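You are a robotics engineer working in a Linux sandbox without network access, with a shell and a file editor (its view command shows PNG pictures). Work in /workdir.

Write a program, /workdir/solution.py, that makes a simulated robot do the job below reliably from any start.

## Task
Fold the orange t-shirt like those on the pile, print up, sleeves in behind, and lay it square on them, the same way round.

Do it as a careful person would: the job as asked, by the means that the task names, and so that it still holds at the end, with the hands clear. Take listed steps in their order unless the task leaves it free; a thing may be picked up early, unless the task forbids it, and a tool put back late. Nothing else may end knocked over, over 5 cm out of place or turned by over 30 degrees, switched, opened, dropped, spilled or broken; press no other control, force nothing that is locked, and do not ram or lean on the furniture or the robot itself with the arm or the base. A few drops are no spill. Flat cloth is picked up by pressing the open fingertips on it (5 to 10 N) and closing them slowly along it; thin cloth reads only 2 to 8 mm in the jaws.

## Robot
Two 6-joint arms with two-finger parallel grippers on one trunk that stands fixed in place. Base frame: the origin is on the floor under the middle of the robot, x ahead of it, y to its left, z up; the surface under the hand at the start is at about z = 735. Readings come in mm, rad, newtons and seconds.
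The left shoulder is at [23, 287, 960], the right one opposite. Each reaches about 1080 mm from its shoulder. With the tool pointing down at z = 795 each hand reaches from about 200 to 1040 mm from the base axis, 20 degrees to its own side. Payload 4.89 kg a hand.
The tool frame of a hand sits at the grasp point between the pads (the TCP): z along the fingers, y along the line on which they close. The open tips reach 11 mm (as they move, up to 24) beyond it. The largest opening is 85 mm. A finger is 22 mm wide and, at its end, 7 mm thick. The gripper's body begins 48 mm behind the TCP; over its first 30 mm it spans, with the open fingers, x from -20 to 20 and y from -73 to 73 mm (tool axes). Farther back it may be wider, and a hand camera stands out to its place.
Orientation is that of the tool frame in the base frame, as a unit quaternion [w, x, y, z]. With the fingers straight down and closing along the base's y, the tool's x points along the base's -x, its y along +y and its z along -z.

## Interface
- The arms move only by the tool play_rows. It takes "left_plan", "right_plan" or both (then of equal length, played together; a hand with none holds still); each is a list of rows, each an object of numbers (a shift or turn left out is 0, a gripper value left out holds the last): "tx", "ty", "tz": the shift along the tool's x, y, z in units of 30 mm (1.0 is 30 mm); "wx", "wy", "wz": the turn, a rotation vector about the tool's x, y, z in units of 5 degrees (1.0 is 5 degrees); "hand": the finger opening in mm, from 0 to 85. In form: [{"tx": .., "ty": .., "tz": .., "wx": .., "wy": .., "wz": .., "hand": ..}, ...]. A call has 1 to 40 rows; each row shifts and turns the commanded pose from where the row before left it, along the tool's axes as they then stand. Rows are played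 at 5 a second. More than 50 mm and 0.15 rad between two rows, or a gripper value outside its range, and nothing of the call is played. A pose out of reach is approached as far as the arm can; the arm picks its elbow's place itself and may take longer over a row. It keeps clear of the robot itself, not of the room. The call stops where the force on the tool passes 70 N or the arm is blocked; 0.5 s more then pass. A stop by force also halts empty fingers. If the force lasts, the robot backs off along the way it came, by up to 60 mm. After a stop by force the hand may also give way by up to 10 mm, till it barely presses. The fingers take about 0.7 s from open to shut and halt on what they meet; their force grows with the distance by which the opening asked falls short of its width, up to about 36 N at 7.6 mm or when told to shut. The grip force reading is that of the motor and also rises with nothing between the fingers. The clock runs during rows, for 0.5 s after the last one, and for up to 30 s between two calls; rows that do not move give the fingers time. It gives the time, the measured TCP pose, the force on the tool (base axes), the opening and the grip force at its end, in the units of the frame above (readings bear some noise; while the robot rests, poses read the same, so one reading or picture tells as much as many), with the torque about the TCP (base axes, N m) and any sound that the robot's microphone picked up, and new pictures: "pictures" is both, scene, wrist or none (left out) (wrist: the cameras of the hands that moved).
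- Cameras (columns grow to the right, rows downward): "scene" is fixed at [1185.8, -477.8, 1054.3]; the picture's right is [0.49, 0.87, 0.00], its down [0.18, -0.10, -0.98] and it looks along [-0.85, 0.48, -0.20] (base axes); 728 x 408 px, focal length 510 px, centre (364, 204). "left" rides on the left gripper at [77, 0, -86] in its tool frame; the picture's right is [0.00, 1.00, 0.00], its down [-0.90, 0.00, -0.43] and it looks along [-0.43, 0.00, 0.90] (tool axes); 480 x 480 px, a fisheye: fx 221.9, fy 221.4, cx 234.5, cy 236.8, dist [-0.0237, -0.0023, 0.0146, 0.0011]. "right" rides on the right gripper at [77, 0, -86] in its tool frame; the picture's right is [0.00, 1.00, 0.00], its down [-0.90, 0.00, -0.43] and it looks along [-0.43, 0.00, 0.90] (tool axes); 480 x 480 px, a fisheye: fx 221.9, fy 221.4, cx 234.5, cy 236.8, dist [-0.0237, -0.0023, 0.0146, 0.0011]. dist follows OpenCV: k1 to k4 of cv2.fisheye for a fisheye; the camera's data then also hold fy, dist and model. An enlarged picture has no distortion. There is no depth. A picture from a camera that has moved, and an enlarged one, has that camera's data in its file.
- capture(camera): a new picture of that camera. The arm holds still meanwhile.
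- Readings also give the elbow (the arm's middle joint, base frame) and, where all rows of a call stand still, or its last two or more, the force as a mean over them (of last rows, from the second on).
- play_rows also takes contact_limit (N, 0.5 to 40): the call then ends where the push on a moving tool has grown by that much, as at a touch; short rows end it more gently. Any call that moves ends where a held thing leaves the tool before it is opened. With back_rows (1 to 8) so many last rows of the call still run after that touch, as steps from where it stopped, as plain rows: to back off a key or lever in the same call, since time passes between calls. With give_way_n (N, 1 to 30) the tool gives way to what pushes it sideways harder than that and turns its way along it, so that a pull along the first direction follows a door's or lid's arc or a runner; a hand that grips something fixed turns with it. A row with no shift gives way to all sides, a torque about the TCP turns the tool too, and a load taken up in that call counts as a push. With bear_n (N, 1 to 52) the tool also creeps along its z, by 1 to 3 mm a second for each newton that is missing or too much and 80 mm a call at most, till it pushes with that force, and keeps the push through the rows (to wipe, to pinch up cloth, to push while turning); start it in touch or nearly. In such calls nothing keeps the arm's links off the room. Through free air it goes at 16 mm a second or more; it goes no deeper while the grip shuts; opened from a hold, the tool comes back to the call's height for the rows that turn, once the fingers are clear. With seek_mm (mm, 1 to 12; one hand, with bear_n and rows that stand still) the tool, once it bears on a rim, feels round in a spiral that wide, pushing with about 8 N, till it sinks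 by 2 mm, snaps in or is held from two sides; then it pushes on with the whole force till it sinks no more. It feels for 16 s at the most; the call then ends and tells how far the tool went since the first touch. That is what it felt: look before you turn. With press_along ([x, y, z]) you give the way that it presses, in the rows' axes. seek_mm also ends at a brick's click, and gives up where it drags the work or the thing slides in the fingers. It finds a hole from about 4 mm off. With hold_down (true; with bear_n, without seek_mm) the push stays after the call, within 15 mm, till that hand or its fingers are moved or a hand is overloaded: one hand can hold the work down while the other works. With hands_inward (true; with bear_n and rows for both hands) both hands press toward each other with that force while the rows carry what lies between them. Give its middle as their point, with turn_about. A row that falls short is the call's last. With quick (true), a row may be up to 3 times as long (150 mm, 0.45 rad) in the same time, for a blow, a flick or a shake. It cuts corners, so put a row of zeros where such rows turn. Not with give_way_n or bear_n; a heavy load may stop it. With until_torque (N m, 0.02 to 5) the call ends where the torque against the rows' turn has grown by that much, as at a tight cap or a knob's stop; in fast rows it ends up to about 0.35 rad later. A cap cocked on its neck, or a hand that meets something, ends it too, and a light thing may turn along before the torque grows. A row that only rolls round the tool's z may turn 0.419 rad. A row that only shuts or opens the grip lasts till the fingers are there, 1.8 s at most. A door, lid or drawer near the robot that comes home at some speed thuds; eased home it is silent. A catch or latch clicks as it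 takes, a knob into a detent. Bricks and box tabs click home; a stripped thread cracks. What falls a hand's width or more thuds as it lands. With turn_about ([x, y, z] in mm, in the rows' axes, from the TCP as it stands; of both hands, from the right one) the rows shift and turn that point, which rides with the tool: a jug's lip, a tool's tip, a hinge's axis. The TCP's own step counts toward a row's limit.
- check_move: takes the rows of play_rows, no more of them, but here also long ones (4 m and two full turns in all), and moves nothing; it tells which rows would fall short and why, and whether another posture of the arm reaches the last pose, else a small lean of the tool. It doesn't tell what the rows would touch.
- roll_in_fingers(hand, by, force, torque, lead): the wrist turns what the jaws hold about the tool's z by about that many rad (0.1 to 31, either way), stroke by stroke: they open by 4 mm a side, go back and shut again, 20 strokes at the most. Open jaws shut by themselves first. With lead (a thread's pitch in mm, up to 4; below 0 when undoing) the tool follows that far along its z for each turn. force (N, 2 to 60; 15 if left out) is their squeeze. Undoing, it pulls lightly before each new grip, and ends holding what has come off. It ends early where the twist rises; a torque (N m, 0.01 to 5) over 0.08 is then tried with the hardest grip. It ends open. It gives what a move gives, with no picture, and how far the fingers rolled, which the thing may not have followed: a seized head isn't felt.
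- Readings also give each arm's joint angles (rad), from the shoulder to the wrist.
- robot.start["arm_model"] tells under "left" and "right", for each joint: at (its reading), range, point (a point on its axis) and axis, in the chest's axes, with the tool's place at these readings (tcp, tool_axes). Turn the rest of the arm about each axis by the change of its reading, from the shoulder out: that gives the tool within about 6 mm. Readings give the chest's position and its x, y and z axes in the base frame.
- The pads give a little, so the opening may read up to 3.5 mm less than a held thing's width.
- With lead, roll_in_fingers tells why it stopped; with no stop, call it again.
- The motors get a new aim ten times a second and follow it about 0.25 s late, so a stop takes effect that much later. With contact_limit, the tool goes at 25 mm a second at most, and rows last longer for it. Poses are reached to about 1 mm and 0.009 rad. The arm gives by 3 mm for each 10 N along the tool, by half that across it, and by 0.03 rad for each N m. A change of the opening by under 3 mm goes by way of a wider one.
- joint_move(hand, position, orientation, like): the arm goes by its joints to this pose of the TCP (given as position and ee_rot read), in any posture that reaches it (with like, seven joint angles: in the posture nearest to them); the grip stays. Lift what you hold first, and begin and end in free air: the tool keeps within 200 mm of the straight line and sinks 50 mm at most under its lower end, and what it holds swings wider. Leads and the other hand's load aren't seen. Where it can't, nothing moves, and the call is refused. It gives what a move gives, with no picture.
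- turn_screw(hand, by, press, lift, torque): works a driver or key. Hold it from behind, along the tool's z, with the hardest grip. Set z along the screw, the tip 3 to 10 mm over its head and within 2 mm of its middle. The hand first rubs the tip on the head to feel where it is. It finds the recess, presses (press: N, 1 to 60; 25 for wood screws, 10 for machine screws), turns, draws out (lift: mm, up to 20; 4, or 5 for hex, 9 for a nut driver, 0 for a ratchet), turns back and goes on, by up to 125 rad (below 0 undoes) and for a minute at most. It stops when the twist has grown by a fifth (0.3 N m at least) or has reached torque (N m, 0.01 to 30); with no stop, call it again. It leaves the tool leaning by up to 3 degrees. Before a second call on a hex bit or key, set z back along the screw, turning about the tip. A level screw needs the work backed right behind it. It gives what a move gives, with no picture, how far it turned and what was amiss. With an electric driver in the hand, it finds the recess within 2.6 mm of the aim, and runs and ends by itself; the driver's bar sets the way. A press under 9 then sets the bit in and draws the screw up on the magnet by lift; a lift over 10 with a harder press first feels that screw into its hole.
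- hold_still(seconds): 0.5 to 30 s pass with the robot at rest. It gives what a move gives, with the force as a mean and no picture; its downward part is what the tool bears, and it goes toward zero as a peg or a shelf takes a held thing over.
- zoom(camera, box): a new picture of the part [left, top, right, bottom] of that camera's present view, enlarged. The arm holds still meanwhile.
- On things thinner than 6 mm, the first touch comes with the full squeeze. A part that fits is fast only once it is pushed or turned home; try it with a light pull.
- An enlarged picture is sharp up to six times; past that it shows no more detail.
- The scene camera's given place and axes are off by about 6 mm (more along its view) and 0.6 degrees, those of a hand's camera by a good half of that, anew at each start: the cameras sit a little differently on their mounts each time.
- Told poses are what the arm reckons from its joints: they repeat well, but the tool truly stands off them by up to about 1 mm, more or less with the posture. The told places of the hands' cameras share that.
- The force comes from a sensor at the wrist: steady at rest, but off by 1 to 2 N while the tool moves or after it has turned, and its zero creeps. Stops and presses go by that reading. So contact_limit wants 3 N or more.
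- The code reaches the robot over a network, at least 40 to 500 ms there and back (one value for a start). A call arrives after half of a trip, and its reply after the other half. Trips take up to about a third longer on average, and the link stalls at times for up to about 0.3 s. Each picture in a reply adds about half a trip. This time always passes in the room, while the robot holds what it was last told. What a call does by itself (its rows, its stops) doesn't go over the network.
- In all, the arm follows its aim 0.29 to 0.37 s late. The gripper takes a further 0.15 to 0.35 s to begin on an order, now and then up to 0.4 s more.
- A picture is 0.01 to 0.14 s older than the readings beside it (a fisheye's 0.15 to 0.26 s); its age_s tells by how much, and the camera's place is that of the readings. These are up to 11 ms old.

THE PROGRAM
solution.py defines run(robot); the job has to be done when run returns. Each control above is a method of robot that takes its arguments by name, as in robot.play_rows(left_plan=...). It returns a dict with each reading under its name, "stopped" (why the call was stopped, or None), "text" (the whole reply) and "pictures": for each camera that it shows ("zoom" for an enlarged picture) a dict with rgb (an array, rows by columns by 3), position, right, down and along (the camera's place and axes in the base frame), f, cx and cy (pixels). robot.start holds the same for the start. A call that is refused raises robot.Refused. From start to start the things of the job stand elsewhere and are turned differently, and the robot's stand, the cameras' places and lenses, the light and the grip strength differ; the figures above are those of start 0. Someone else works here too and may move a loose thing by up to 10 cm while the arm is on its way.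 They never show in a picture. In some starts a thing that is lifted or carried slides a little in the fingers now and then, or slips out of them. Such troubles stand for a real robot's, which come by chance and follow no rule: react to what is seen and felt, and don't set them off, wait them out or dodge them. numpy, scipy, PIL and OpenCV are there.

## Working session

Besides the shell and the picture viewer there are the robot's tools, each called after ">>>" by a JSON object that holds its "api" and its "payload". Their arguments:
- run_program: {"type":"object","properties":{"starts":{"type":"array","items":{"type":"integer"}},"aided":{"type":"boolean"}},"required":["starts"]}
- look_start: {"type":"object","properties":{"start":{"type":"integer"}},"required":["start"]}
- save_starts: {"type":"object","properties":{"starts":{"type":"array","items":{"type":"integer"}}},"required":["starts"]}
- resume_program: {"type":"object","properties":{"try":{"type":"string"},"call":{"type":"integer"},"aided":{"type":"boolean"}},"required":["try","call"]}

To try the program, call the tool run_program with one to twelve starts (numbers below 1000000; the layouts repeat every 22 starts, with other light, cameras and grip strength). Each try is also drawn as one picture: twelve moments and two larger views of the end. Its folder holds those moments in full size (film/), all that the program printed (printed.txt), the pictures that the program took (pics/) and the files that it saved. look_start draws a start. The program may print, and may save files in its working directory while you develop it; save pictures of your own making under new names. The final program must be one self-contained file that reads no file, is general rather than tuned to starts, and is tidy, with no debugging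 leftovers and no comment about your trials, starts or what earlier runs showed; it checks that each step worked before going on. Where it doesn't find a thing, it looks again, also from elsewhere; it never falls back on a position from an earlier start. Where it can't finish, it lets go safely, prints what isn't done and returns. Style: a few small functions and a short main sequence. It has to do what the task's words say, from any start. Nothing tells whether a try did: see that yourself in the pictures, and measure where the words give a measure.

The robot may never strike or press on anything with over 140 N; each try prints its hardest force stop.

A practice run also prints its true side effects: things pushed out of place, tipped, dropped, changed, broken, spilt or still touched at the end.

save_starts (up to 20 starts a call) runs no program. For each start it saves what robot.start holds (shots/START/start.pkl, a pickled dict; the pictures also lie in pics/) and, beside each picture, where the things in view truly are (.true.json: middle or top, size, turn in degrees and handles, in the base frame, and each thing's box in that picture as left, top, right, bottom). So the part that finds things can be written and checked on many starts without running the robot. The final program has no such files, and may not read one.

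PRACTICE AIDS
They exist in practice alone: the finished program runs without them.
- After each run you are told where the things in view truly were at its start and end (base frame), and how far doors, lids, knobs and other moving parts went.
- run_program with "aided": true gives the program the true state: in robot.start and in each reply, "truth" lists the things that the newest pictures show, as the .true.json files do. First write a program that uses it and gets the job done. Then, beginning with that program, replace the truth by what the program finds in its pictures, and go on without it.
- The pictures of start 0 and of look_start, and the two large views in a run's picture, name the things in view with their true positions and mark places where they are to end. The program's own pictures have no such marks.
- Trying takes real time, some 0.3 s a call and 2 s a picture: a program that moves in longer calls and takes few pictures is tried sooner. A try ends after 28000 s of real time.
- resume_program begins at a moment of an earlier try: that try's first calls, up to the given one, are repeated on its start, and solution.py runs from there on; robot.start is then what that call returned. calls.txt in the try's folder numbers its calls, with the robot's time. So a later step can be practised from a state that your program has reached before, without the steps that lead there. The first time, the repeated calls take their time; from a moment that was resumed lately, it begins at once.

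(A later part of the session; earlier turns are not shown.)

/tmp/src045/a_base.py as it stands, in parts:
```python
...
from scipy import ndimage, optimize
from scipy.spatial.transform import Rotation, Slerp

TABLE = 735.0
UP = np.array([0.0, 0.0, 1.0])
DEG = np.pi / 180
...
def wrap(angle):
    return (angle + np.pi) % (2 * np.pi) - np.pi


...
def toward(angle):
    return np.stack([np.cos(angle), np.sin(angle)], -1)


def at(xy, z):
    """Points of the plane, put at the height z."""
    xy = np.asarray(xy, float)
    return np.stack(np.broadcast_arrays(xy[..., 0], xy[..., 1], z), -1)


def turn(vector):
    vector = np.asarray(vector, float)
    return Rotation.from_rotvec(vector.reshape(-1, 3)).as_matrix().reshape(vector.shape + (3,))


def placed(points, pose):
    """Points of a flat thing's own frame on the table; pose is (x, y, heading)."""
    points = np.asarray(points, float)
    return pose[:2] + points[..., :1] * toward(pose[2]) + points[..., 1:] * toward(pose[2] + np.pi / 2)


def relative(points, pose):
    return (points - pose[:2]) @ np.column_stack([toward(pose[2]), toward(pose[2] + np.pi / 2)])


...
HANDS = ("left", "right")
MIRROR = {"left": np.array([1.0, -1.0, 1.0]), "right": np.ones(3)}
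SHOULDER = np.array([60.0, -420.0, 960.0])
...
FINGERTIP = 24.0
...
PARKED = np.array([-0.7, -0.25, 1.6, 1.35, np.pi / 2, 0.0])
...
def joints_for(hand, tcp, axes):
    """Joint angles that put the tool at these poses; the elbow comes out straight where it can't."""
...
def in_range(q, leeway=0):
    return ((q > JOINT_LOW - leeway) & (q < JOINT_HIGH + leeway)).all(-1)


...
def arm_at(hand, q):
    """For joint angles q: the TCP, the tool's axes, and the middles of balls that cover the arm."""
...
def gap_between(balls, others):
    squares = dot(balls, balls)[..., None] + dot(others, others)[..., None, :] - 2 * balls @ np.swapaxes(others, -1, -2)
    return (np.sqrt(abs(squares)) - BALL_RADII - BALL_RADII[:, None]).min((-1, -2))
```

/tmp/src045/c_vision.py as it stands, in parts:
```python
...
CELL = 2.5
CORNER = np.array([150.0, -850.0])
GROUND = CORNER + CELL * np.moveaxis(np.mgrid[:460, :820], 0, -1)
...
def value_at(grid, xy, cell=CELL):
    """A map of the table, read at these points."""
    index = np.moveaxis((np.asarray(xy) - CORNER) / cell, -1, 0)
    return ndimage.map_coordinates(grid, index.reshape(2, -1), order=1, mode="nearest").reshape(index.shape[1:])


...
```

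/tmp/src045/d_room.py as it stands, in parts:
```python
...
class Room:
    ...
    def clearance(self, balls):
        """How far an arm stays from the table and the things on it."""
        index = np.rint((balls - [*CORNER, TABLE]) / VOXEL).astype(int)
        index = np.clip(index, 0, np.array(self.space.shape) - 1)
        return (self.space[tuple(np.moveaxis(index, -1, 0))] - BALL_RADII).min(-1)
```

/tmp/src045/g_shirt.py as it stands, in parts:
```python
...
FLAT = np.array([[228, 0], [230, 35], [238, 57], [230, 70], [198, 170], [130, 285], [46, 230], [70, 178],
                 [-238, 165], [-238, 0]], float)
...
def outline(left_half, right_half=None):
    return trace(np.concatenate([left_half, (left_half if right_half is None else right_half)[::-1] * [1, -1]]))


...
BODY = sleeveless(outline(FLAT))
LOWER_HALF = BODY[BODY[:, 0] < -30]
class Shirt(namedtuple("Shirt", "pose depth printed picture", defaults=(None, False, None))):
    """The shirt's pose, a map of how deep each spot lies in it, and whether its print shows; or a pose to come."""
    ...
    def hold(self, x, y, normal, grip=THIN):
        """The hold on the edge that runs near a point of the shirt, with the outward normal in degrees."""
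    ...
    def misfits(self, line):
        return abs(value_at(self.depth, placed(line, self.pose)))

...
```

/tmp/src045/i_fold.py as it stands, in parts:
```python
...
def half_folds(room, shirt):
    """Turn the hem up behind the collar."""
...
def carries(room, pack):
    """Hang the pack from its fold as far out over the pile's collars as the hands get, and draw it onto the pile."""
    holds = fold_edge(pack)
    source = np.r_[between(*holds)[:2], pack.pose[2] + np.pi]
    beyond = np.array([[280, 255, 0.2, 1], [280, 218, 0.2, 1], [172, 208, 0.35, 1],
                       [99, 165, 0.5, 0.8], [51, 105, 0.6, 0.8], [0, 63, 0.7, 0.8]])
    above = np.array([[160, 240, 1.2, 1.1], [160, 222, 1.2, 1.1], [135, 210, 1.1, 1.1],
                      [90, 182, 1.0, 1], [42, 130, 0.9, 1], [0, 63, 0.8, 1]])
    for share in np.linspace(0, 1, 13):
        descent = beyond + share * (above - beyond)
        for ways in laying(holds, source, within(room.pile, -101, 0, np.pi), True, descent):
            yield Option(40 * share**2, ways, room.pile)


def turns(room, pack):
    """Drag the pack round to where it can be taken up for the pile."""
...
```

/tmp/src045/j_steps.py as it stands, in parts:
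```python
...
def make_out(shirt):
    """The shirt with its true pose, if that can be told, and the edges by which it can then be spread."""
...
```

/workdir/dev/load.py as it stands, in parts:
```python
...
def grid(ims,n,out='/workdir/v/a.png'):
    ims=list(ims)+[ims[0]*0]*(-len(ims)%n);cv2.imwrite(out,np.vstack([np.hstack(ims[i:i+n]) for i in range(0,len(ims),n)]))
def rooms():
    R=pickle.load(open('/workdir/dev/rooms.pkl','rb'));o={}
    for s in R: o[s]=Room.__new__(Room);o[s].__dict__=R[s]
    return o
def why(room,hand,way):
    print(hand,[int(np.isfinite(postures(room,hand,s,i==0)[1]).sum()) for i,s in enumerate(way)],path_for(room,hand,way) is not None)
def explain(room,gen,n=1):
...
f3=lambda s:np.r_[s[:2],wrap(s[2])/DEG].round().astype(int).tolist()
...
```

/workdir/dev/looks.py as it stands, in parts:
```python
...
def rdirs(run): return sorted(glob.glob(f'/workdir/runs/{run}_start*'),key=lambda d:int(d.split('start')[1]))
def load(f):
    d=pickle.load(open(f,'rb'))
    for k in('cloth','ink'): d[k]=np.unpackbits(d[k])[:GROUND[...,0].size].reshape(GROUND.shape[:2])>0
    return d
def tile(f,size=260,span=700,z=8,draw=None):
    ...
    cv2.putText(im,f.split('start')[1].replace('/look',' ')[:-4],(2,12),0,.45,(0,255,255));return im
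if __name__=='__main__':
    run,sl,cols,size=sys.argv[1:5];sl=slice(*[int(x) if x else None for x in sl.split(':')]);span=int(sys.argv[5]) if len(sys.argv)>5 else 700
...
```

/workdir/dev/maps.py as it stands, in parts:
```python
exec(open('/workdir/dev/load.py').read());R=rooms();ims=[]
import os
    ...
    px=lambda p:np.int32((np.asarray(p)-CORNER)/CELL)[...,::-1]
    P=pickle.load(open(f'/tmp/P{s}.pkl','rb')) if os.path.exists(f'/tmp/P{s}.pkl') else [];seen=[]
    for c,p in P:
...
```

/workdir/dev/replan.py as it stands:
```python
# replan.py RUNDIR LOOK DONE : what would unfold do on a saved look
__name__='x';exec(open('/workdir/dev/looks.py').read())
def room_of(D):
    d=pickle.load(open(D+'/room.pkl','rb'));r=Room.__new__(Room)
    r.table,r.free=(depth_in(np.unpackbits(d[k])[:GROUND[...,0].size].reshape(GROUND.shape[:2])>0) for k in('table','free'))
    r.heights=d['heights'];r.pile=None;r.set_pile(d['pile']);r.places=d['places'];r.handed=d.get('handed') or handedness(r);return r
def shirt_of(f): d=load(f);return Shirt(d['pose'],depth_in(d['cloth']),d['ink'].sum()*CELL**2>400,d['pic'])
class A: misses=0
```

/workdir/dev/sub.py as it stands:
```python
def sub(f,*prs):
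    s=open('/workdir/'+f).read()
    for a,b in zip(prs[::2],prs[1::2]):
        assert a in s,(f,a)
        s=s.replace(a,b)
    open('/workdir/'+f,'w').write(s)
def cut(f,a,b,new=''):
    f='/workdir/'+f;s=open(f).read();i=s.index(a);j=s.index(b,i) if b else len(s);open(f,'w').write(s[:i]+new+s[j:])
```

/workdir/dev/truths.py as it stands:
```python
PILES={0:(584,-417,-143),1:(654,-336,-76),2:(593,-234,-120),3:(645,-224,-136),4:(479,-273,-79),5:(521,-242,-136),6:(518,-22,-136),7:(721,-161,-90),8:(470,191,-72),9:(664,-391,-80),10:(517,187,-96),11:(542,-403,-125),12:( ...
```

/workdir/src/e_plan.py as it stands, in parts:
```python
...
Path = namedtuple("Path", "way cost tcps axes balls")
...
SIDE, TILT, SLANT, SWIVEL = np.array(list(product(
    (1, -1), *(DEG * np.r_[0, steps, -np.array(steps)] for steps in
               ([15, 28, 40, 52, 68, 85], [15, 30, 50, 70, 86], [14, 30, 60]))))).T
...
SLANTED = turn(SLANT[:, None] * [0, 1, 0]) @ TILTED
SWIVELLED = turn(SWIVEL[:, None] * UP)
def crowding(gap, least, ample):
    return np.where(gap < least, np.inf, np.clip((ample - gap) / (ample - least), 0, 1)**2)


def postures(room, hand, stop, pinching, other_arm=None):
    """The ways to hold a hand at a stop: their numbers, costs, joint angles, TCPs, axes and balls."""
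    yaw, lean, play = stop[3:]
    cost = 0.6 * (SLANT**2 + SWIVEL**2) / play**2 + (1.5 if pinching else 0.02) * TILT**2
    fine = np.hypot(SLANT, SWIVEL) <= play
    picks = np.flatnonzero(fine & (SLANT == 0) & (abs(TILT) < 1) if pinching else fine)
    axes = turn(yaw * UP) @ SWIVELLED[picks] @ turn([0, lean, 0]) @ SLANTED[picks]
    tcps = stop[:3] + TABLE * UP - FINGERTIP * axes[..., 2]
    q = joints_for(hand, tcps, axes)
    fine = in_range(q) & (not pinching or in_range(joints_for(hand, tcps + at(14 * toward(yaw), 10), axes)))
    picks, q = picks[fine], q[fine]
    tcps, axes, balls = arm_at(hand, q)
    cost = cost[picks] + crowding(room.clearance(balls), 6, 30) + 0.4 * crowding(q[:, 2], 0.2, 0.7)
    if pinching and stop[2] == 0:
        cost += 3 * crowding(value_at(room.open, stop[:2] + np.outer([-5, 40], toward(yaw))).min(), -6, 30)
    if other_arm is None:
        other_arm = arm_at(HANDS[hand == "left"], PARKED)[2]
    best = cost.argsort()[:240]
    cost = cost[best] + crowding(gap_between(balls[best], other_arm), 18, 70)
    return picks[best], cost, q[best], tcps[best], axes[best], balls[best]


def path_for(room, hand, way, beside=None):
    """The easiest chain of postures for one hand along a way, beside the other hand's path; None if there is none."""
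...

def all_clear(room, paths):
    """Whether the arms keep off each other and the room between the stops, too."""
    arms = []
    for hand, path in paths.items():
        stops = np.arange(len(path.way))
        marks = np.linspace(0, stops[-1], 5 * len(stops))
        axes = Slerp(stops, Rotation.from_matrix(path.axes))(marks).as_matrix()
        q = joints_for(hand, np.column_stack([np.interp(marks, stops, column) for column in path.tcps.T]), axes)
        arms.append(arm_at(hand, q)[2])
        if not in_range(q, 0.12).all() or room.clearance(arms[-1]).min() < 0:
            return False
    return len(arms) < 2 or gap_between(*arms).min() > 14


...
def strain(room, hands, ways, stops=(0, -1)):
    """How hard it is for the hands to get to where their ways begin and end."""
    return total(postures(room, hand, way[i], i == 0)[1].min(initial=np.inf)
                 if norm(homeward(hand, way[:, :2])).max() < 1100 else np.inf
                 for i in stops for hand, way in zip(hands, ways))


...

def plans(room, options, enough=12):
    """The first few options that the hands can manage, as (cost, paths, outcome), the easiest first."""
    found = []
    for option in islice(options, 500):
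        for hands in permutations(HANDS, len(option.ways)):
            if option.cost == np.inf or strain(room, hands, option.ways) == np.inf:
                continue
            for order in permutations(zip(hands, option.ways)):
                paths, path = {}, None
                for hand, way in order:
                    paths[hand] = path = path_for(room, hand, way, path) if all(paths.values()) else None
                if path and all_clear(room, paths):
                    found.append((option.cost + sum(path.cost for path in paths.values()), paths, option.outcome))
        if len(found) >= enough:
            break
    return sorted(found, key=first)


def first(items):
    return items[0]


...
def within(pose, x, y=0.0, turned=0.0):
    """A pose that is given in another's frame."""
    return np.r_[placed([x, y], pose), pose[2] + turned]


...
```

```bash
cd /workdir && python3 - <<'E'
exec(open('dev/sub.py').read())
cut('src/e_plan.py','def postures(','def all_clear(','''def postures(room, hand, stop, pinching):
    """The ways to hold a hand at a stop: their numbers, costs, joint angles, TCPs, axes and balls."""
    yaw, lean, play = stop[3:]
    cost = 0.6 * (SLANT**2 + SWIVEL**2) / play**2 + (1.5 if pinching else 0.02) * TILT**2
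    fine = np.hypot(SLANT, SWIVEL) <= play
    picks = np.flatnonzero(fine & (SLANT == 0) & (abs(TILT) < 1) if pinching else fine)
    axes = turn(yaw * UP) @ SWIVELLED[picks] @ turn([0, lean, 0]) @ SLANTED[picks]
    tcps = stop[:3] + TABLE * UP - FINGERTIP * axes[..., 2]
    q = joints_for(hand, tcps, axes)
    fine = in_range(q) & (not pinching or in_range(joints_for(hand, tcps + at(14 * toward(yaw), 10), axes)))
    picks, q = picks[fine], q[fine]
    tcps, axes, balls = arm_at(hand, q)
    cost = cost[picks] + crowding(room.clearance(balls), 6, 30) + 0.4 * crowding(q[:, 2], 0.2, 0.7)
    if pinching and stop[2] == 0:
        cost += 3 * crowding(value_at(room.open, stop[:2] + np.outer([-5, 40], toward(yaw))).min(), -6, 30)
    best = cost.argsort()[:min(240, np.isfinite(cost).sum())]
    return picks[best], cost[best], q[best], tcps[best], axes[best], balls[best]


def chains(way, layers, other_arm):
    """Paths through the postures of a way beside the other arm's balls, one for each pinch, the easiest first.

    A hand that tilts or swivels away from how it pinched twists the cloth.
    """
    links = []
    for i, (picks, cost, q, _, _, balls) in enumerate(layers):
        cost = cost + crowding(gap_between(balls, other_arm[i]), 18, 70)
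        if i == 0:
            pinches, costs = picks, cost
        else:
            jumps = distance.cdist(q, layers[i - 1][2])
            twists = (TILT[picks, None] - TILT[pinches])**2 + (SWIVEL[picks, None] - SWIVEL[pinches])**2
            steps = np.where((SIDE[picks, None] == SIDE[pinches]) & (jumps < 1.6),
                             costs + 0.1 * jumps**2 + 1.5 * twists / way[i, 5]**4, np.inf)
            links.append(steps.argmin(1))
            pinches, costs = pinches[links[-1]], cost + steps.min(1)
        if not np.isfinite(costs).any():
            return
    while costs.min() < np.inf:
        chain = [costs.argmin()]
        for link in links[::-1]:
            chain.insert(0, link[chain[0]])
        yield Path(way, costs.min(), *(np.array([layer[k][i] for layer, i in zip(layers, chain)]) for k in (3, 4, 5)))
        costs[TILT[pinches] * SIDE[pinches] == TILT[pinches[chain[-1]]] * SIDE[pinches[chain[-1]]]] = np.inf


def teamwork(room, hands, ways):
    """Paths by hand on which these hands can go these ways together."""
    layers = [[postures(room, hand, stop, i == 0) for i, stop in enumerate(way)] for hand, way in zip(hands, ways)]
    for (hand, way, own), *others in permutations(zip(hands, ways, layers)):
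        parked = arm_at(HANDS[hand == "left"], PARKED)[2]
        for path in islice(chains(way, own, [parked] * len(way)), 6):
            if not others:
                yield {hand: path}
            for other, *course in others:
                for beside in islice(chains(*course, path.balls), 1):
                    yield {hand: path, other: beside}


''')
sub('src/e_plan.py',"        costs[TILT[pinches] * SIDE[pinches] == TILT[pinches[chain[-1]]] * SIDE[pinches[chain[-1]]]] = np.inf",
"        pinch = pinches[chain[-1]]\n        costs[(TILT[pinches] == TILT[pinch]) & (SIDE[pinches] == SIDE[pinch])] = np.inf")
sub('src/e_plan.py',"pinch = pinches[chain[-1]]","used = pinches[chain[-1]]","TILT[pinch]) & (SIDE[pinches] == SIDE[pinch])","TILT[used]) & (SIDE[pinches] == SIDE[used])","len(way)), 6)","len(way)), 10)")
cut('src/e_plan.py','def plans(','def first(','''def plans(room, options, enough=4):
    """The first few options that the hands can manage, as (cost, paths, outcome), the easiest first."""
    found = []
    for option in islice(options, 500):
        for hands in permutations(HANDS, len(option.ways)):
            if option.cost < np.inf and strain(room, hands, option.ways) < np.inf:
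                rated = [(option.cost + sum(path.cost for path in paths.values()), paths, option.outcome)
                         for paths in teamwork(room, hands, option.ways)]
                found += islice((plan for plan in sorted(rated, key=first) if all_clear(room, plan[1])), 1)
        if len(found) >= enough:
            break
    return sorted(found, key=first)


''')
sub('src/a_base.py',"from scipy.spatial.transform","from scipy.spatial import distance\nfrom scipy.spatial.transform")
sub('src/i_fold.py',"40 * share**2","40 * share**4")
sub('dev/load.py',"path_for(room,hand,way) is not None","any(teamwork(room,[hand],[way]))")
E
cat > /tmp/h2.py <<'E'
exec(open('/workdir/dev/load.py').read());R=rooms()
def tw(p,i):
    def dec(k):
        s=p.way[k];A=turn(s[3]*UP)@SWIVELLED@turn([0,s[4],0])@SLANTED;j=(abs(A-p.axes[k]).sum((1,2))+1e-4*abs(SWIVEL)).argmin();return np.array([TILT[j],SWIVEL[j],SLANT[j]])/DEG
    return (dec(i)-dec(0)).round().astype(int).tolist() if i else round(dec(0)[0])
def desc(r,c):
    p=c[0][1];x=relative(p['left'].way[-5,:2],r.pile)
    return f'{c[0][0]:.0f} x={x[0]:.0f}'+('' if x[1]>0 else 'X')+str([(tw(q,0),tw(q,-4),tw(q,-1)) for q in p.values()]).replace(' ','')
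if __name__=='__main__':
  for s in map(int,sys.argv[1:]):
    r=R[s];P=r.places=pickle.load(open(f'/tmp/P{s}.pkl','rb'));seen=[]
    for c,p in P:
        if all(abs(wrap(p[2]-a))>1 for a in seen) and len(seen)<1:
            o=[];seen.append(p[2]);t=time.time();c=plans(r,half_folds(r,Shirt(p)),3)
            if not c: print(s,'nohalf');continue
            pk=Shirt(c[0][2]);o.append(f'{f3(pk.pose)[2]} half {c[0][0]:.1f} {time.time()-t:.0f}s:');t=time.time()
            c=plans(r,carries(r,pk))
            if not c or c[0][0]>10:
                o.append(f'direct {c[0][0]:.0f}' if c else '')
                c=plans(r,turns(r,pk));o.append(f'turn {c[0][0]:.0f}>{f3(c[0][2])[2]}' if c else 'NOTURN')
                c=c and plans(r,carries(r,Shirt(c[0][2])))
            print(s,*o,(desc(r,c) if c else '-')+f' {time.time()-t:.0f}s',flush=True)
E
timeout 570 sh dev/par.sh /tmp/h2.py || cat /tmp/o1 /tmp/o2
```

```text
0 12 half 2.5 1s: direct 12 turn 12>24 11 x=99X[(0,[0,0,0],[0,0,0]),(-40,[0,0,30],[0,0,15])] 6s
1 6 half 1.5 1s:  turn 7>60 5 x=149[(0,[0,-14,0],[0,0,15]),(28,[0,0,0],[0,0,0])] 10s
2 -6 half 3.1 1s: 9 x=139X[(0,[0,0,0],[0,0,0]),(-40,[25,0,30],[0,0,30])] 5s
3 -18 half 2.6 1s: 5 x=169X[(0,[0,0,-15],[0,0,0]),(-28,[0,0,15],[0,0,15])] 2s
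4 156 half 0.4 1s: 1 x=179[(0,[0,0,0],[0,0,30]),(15,[0,0,0],[13,0,30])] 1s
5 108 half 4.9 0s: 2 x=149[(0,[0,0,0],[0,0,0]),(28,[0,0,0],[-13,0,0])] 2s
6 102 half 2.9 1s: 1 x=169[(15,[0,0,0],[0,0,0]),(15,[0,0,0],[0,0,0])] 1s
7 -12 half 2.7 0s:  turn 5>90 2 x=159[(0,[0,0,0],[0,0,0]),(28,[0,0,0],[0,0,0])] 7s
8 96 half 3.8 0s: 3 x=159[(15,[0,0,0],[0,0,0]),(15,[0,0,0],[-15,0,30])] 1s
9 -72 half 3.9 0s: 3 x=149[(0,[0,0,0],[0,0,0]),(28,[0,0,0],[0,0,0])] 1s
10 90 half 6.2 0s: 2 x=179[(15,[0,0,0],[0,0,0]),(15,[0,0,0],[0,0,30])] 1s
11 0 half 2.7 1s: 9 x=129X[(0,[0,0,-15],[0,0,30]),(-40,[0,0,30],[-12,-14,30])] 3s
12 0 half 2.5 0s:  turn 34>-54 32 x=69[(0,[0,0,0],[0,0,0]),(28,[12,0,0],[12,0,15])] 3s
13 96 half 3.5 0s: 1 x=169[(0,[0,0,0],[0,0,0]),(28,[0,0,0],[0,0,0])] 1s
14 -24 half 2.1 0s: 3 x=169X[(0,[0,0,0],[0,0,0]),(-40,[12,0,15],[0,0,0])] 1s
15 18 half 2.4 1s:  turn 7>84 4 x=139[(0,[0,0,-15],[0,0,0]),(28,[0,0,0],[0,0,0])] 6s
16 -24 half 2.0 0s: 9 x=179X[(0,[0,0,-15],[0,0,0]),(-40,[25,0,30],[0,0,15])] 4s
17 108 half 4.6 0s: 2 x=159[(0,[0,0,0],[0,0,0]),(28,[0,0,0],[0,0,0])] 1s
18 -42 half 2.1 1s: 5 x=179X[(0,[0,0,0],[0,0,0]),(-28,[0,0,30],[0,0,15])] 2s
19 12 half 3.4 1s: 5 x=119X[(15,[0,0,-15],[0,0,0]),(-28,[0,0,0],[0,0,15])] 1s
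20 162 half 0.3 1s: 2 x=169[(0,[0,0,0],[0,0,30]),(15,[0,0,15],[13,0,30])] 1s
21 18 half 2.6 0s:  turn 9>-60 7 x=139[(0,[0,16,0],[0,0,0]),(28,[0,0,-15],[0,0,0])] 25s
```

```bash
cd /workdir && cat > /tmp/m2.py <<'E'
exec(open('/workdir/dev/load.py').read());R=rooms();ims=[]
for s in map(int,sys.argv[1:]):
    r=R[s];P=pickle.load(open(f'/tmp/P{s}.pkl','rb'))
    im=np.zeros(GROUND.shape[:2]+(3,),np.uint8);im[r.table>0]=(60,60,160);im[r.free>0]=(40,120,200);im[r.open>0]=(90,120,80)
    px=lambda p:np.int32(((p-CORNER)/CELL)[...,::-1])
    for c,p in P: cv2.line(im,px(p[:2]).tolist(),px(within(p,25)[:2]).tolist(),(255,255,0))
    cv2.polylines(im,[px(placed(outline(FLAT),P[0][1]))],True,(255,255,255))
    for h in HANDS: cv2.circle(im,px((SHOULDER*MIRROR[h])[:2]).tolist(),int(1090/CELL),(0,255,255))
    im=im[::-1,::-1][:420,200:760].copy();cv2.putText(im,f'L{s}',(5,20),0,.7,(255,255,255));ims.append(im)
grid(ims,3)
E
python3 /tmp/m2.py 0 2 18 19 5 8
```

```text
(no output)
```

View /workdir/v/a.png

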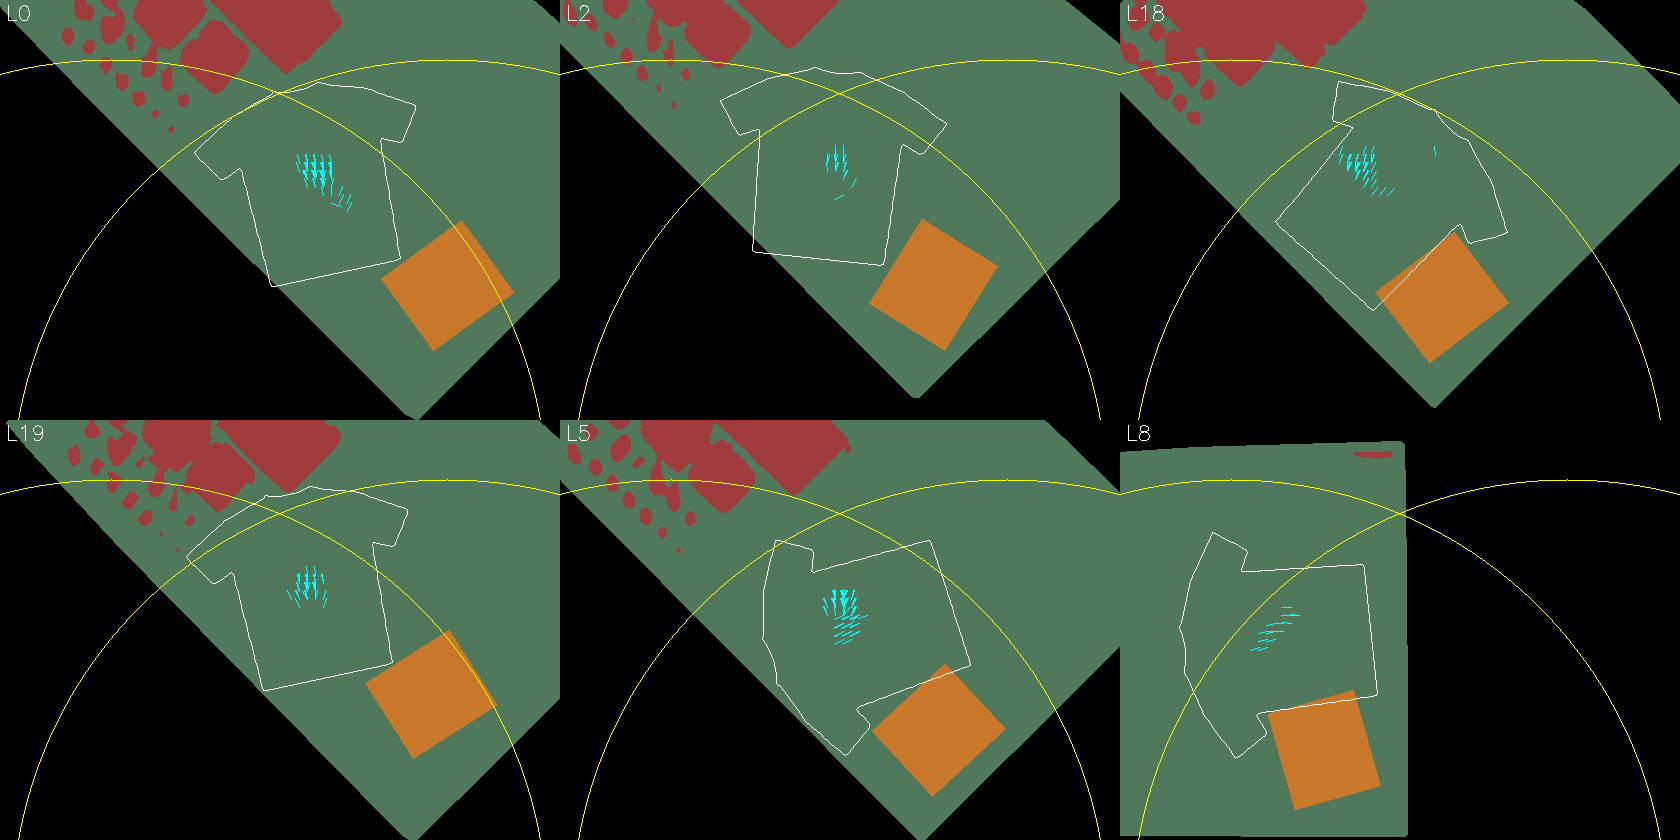

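```bash
cd /workdir && cat > /tmp/c5.py <<'E'
exec(open('/workdir/dev/replan.py').read());ims=[]
TOP=BODY[(BODY[:,0]>150)&(abs(BODY[:,1])<135)]
for run in sys.argv[1:]:
  for D in rdirs(run):
    F=sorted(glob.glob(D+'/look*.pkl'))
    for f,g in zip(F,F[1:]):
        d=load(f)
        if len(d.get('ways',()))<2 or list(d['ways'].values())[0][:,2].max()<440: continue
        s,e=make_out(shirt_of(g))
        if len(e)<2 or s.printed: continue
        T=load(g)['truth'];r=lambda p:np.round(p).astype(int).tolist()
        w=[relative(s.hold(110,k*266,k*90)[:2],s.pose)[1]*k+27 for k in(1,-1)]
        print(g[23:-4],'hem' if list(d['ways'].values())[0][:,2].max()>480 else 'sho',r([np.percentile(s.misfits(BODY),95),s.misfits(BODY).max()]),'top',r([s.misfits(TOP).mean(),s.misfits(TOP).max()]),'low',r(s.misfits(LOWER_HALF).max()),'sl',r(w),'| tips',T and r(relative(np.array(T['own_corners'])[2:,:2],s.pose)),T and [round(c[2]-735) for c in T['own_corners'][2:]],'neck',T and r(relative(np.array(T['neck'][:2]),s.pose)))
        ims.append(tile(g,240,640))
grid(ims,8)
E
python3 /tmp/c5.py 043 044 045
```

```text
133/look0245 hem [8, 20] top [3, 10] low 8 sl [218, 207] | tips [[133, 173], [111, -169]] [9, 1] neck [236, 6]
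136/look0313 hem [8, 10] top [5, 8] low 10 sl [225, 210] | tips [[112, 187], [98, -168]] [1, 1] neck [235, 3]
137/look0188 sho [12, 19] top [4, 12] low 19 sl [260, 238] | tips [[131, 260], [111, -236]] [2, 3] neck [237, 12]
138/look0172 sho [10, 12] top [7, 12] low 10 sl [240, 206] | tips [[141, 234], [116, -159]] [1, 1] neck [235, 6]
138/look0212 sho [10, 14] top [5, 14] low 10 sl [234, 208] | tips [[150, 212], [111, -163]] [1, 1] neck [230, 7]
138/look0255 sho [22, 33] top [13, 33] low 15 sl [240, 203] | tips [[149, 232], [121, -152]] [1, 1] neck [215, 7]
138/look0409 sho [10, 11] top [3, 7] low 11 sl [239, 213] | tips [[122, 209], [113, -171]] [5, 1] neck [224, 5]
140/look0380 sho [12, 21] top [8, 21] low 10 sl [257, 221] | tips [[120, 255], [120, -185]] [1, 1] neck [225, 1]
143/look0337 sho [10, 13] top [2, 10] low 10 sl [252, 214] | tips [[113, 240], [76, -182]] [1, 24] neck [219, 8]
144/look0260 sho [11, 15] top [4, 11] low 11 sl [200, 189] | tips [[129, 154], [129, -171]] [1, 1] neck [224, 13]
152/look0181 sho [10, 11] top [2, 5] low 11 sl [229, 199] | tips [[130, 199], [104, -149]] [9, 1] neck [222, 3]
153/look0175 sho [7, 14] top [2, 6] low 7 sl [251, 216] | tips [[123, 251], [81, -219]] [2, 5] neck [227, 1]
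155/look0216 hem [9, 15] top [4, 9] low 7 sl [210, 215] | tips [[125, 164], [117, -185]] [1, 1] neck [237, -3]
157/look0160 sho [11, 23] top [3, 7] low 23 sl [221, 219] | tips [[136, 186], [105, -192]] [1, 1] neck [232, 2]
158/look0188 sho [10, 17] top [4, 12] low 8 sl [258, 206] | tips [[133, 257], [74, -171]] [2, 22] neck [228, 5]
159/look0323 sho [26, 34] top [15, 34] low 23 sl [208, 242] | tips [[107, 197], [113, -232]] [1, 12] neck [219, 8]
159/look0369 sho [15, 31] top [5, 12] low 18 sl [223, 173] | tips [[113, 205], [55, -177]] [1, 8] neck [231, -2]
159/look0407 hem [7, 11] top [3, 6] low 7 sl [197, 216] | tips [[114, 179], [114, -167]] [1, 1] neck [230, 7]
159/look0780 sho [4, 7] top [2, 7] low 4 sl [266, 207] | tips [[130, 267], [95, -193]] [11, 23] neck [231, 12]
161/look0468 sho [9, 16] top [4, 10] low 10 sl [249, 223] | tips [[114, 251], [86, -231]] [4, 10] neck [227, 6]
162/look0231 sho [15, 20] top [2, 6] low 20 sl [217, 219] | tips [[86, 231], [115, -216]] [4, 1] neck [236, -2]
163/look0413 sho [9, 11] top [6, 11] low 10 sl [261, 188] | tips [[141, 267], [119, -150]] [6, 1] neck [242, 3]
163/look0777 sho [9, 15] top [2, 5] low 15 sl [215, 229] | tips [[91, 196], [89, -190]] [2, 1] neck [220, 8]
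163/look0831 sho [7, 22] top [3, 8] low 7 sl [224, 219] | tips [[126, 194], [79, -219]] [1, 1] neck [224, 5]
167/look0207 sho [12, 22] top [5, 12] low 22 sl [209, 261] | tips [[116, 168], [128, -261]] [1, 2] neck [235, -1]
174/look0204 hem [5, 8] top [2, 6] low 8 sl [219, 212] | tips [[87, 183], [85, -192]] [1, 1] neck [224, 5]
175/look0281 sho [9, 12] top [3, 9] low 10 sl [238, 254] | tips [[91, 236], [140, -255]] [4, 8] neck [238, 11]
176/look0169 sho [30, 35] top [18, 35] low 7 sl [233, 197] | tips [[99, 209], [121, -143]] [5, 1] neck [201, 16]
176/look0206 sho [11, 24] top [8, 13] low 10 sl [234, 209] | tips [[97, 209], [103, -169]] [9, 1] neck [220, 13]
183/look0232 sho [11, 25] top [5, 12] low 8 sl [233, 188] | tips [[84, 220], [99, -183]] [22, 1] neck [235, 25]
184/look0267 sho [10, 15] top [6, 10] low 15 sl [213, 214] | tips [[80, 171], [125, -174]] [1, 1] neck [234, 9]
186/look0354 sho [24, 32] top [4, 8] low 28 sl [215, 254] | tips [[93, 193], [129, -252]] [1, 10] neck [237, -1]
186/look0411 sho [23, 32] top [4, 8] low 28 sl [216, 254] | tips [[93, 193], [129, -252]] [1, 10] neck [237, -1]
186/look0468 sho [24, 32] top [4, 8] low 28 sl [215, 255] | tips [[93, 192], [129, -252]] [1, 10] neck [237, -1]
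186/look0525 sho [24, 32] top [4, 9] low 28 sl [217, 252] | tips [[92, 193], [130, -251]] [1, 10] neck [237, 0]
186/look0572 sho [13, 19] top [4, 10] low 14 sl [225, 249] | tips [[99, 193], [125, -244]] [1, 5] neck [236, 1]
187/look0187 sho [8, 11] top [3, 7] low 11 sl [213, 219] | tips [[134, 177], [108, -184]] [2, 1] neck [227, 2]
188/look0167 sho [9, 17] top [3, 8] low 13 sl [210, 191] | tips [[134, 197], [121, -164]] [1, 3] neck [239, 20]
188/look0436 hem [7, 8] top [3, 7] low 8 sl [252, 226] | tips [[130, 240], [97, -231]] [20, 8] neck [233, -9]
191/look0491 sho [11, 19] top [3, 10] low 19 sl [245, 264] | tips [[118, 234], [123, -259]] [7, 5] neck [228, -3]
195/look0474 sho [15, 30] top [5, 15] low 30 sl [241, 210] | tips [[89, 246], [110, -168]] [5, 1] neck [215, 17]
197/look0153 sho [11, 23] top [4, 12] low 11 sl [242, 192] | tips [[109, 228], [125, -183]] [3, 1] neck [235, 8]
197/look0443 sho [7, 17] top [4, 7] low 9 sl [234, 205] | tips [[100, 227], [107, -180]] [2, 1] neck [237, 4]
```

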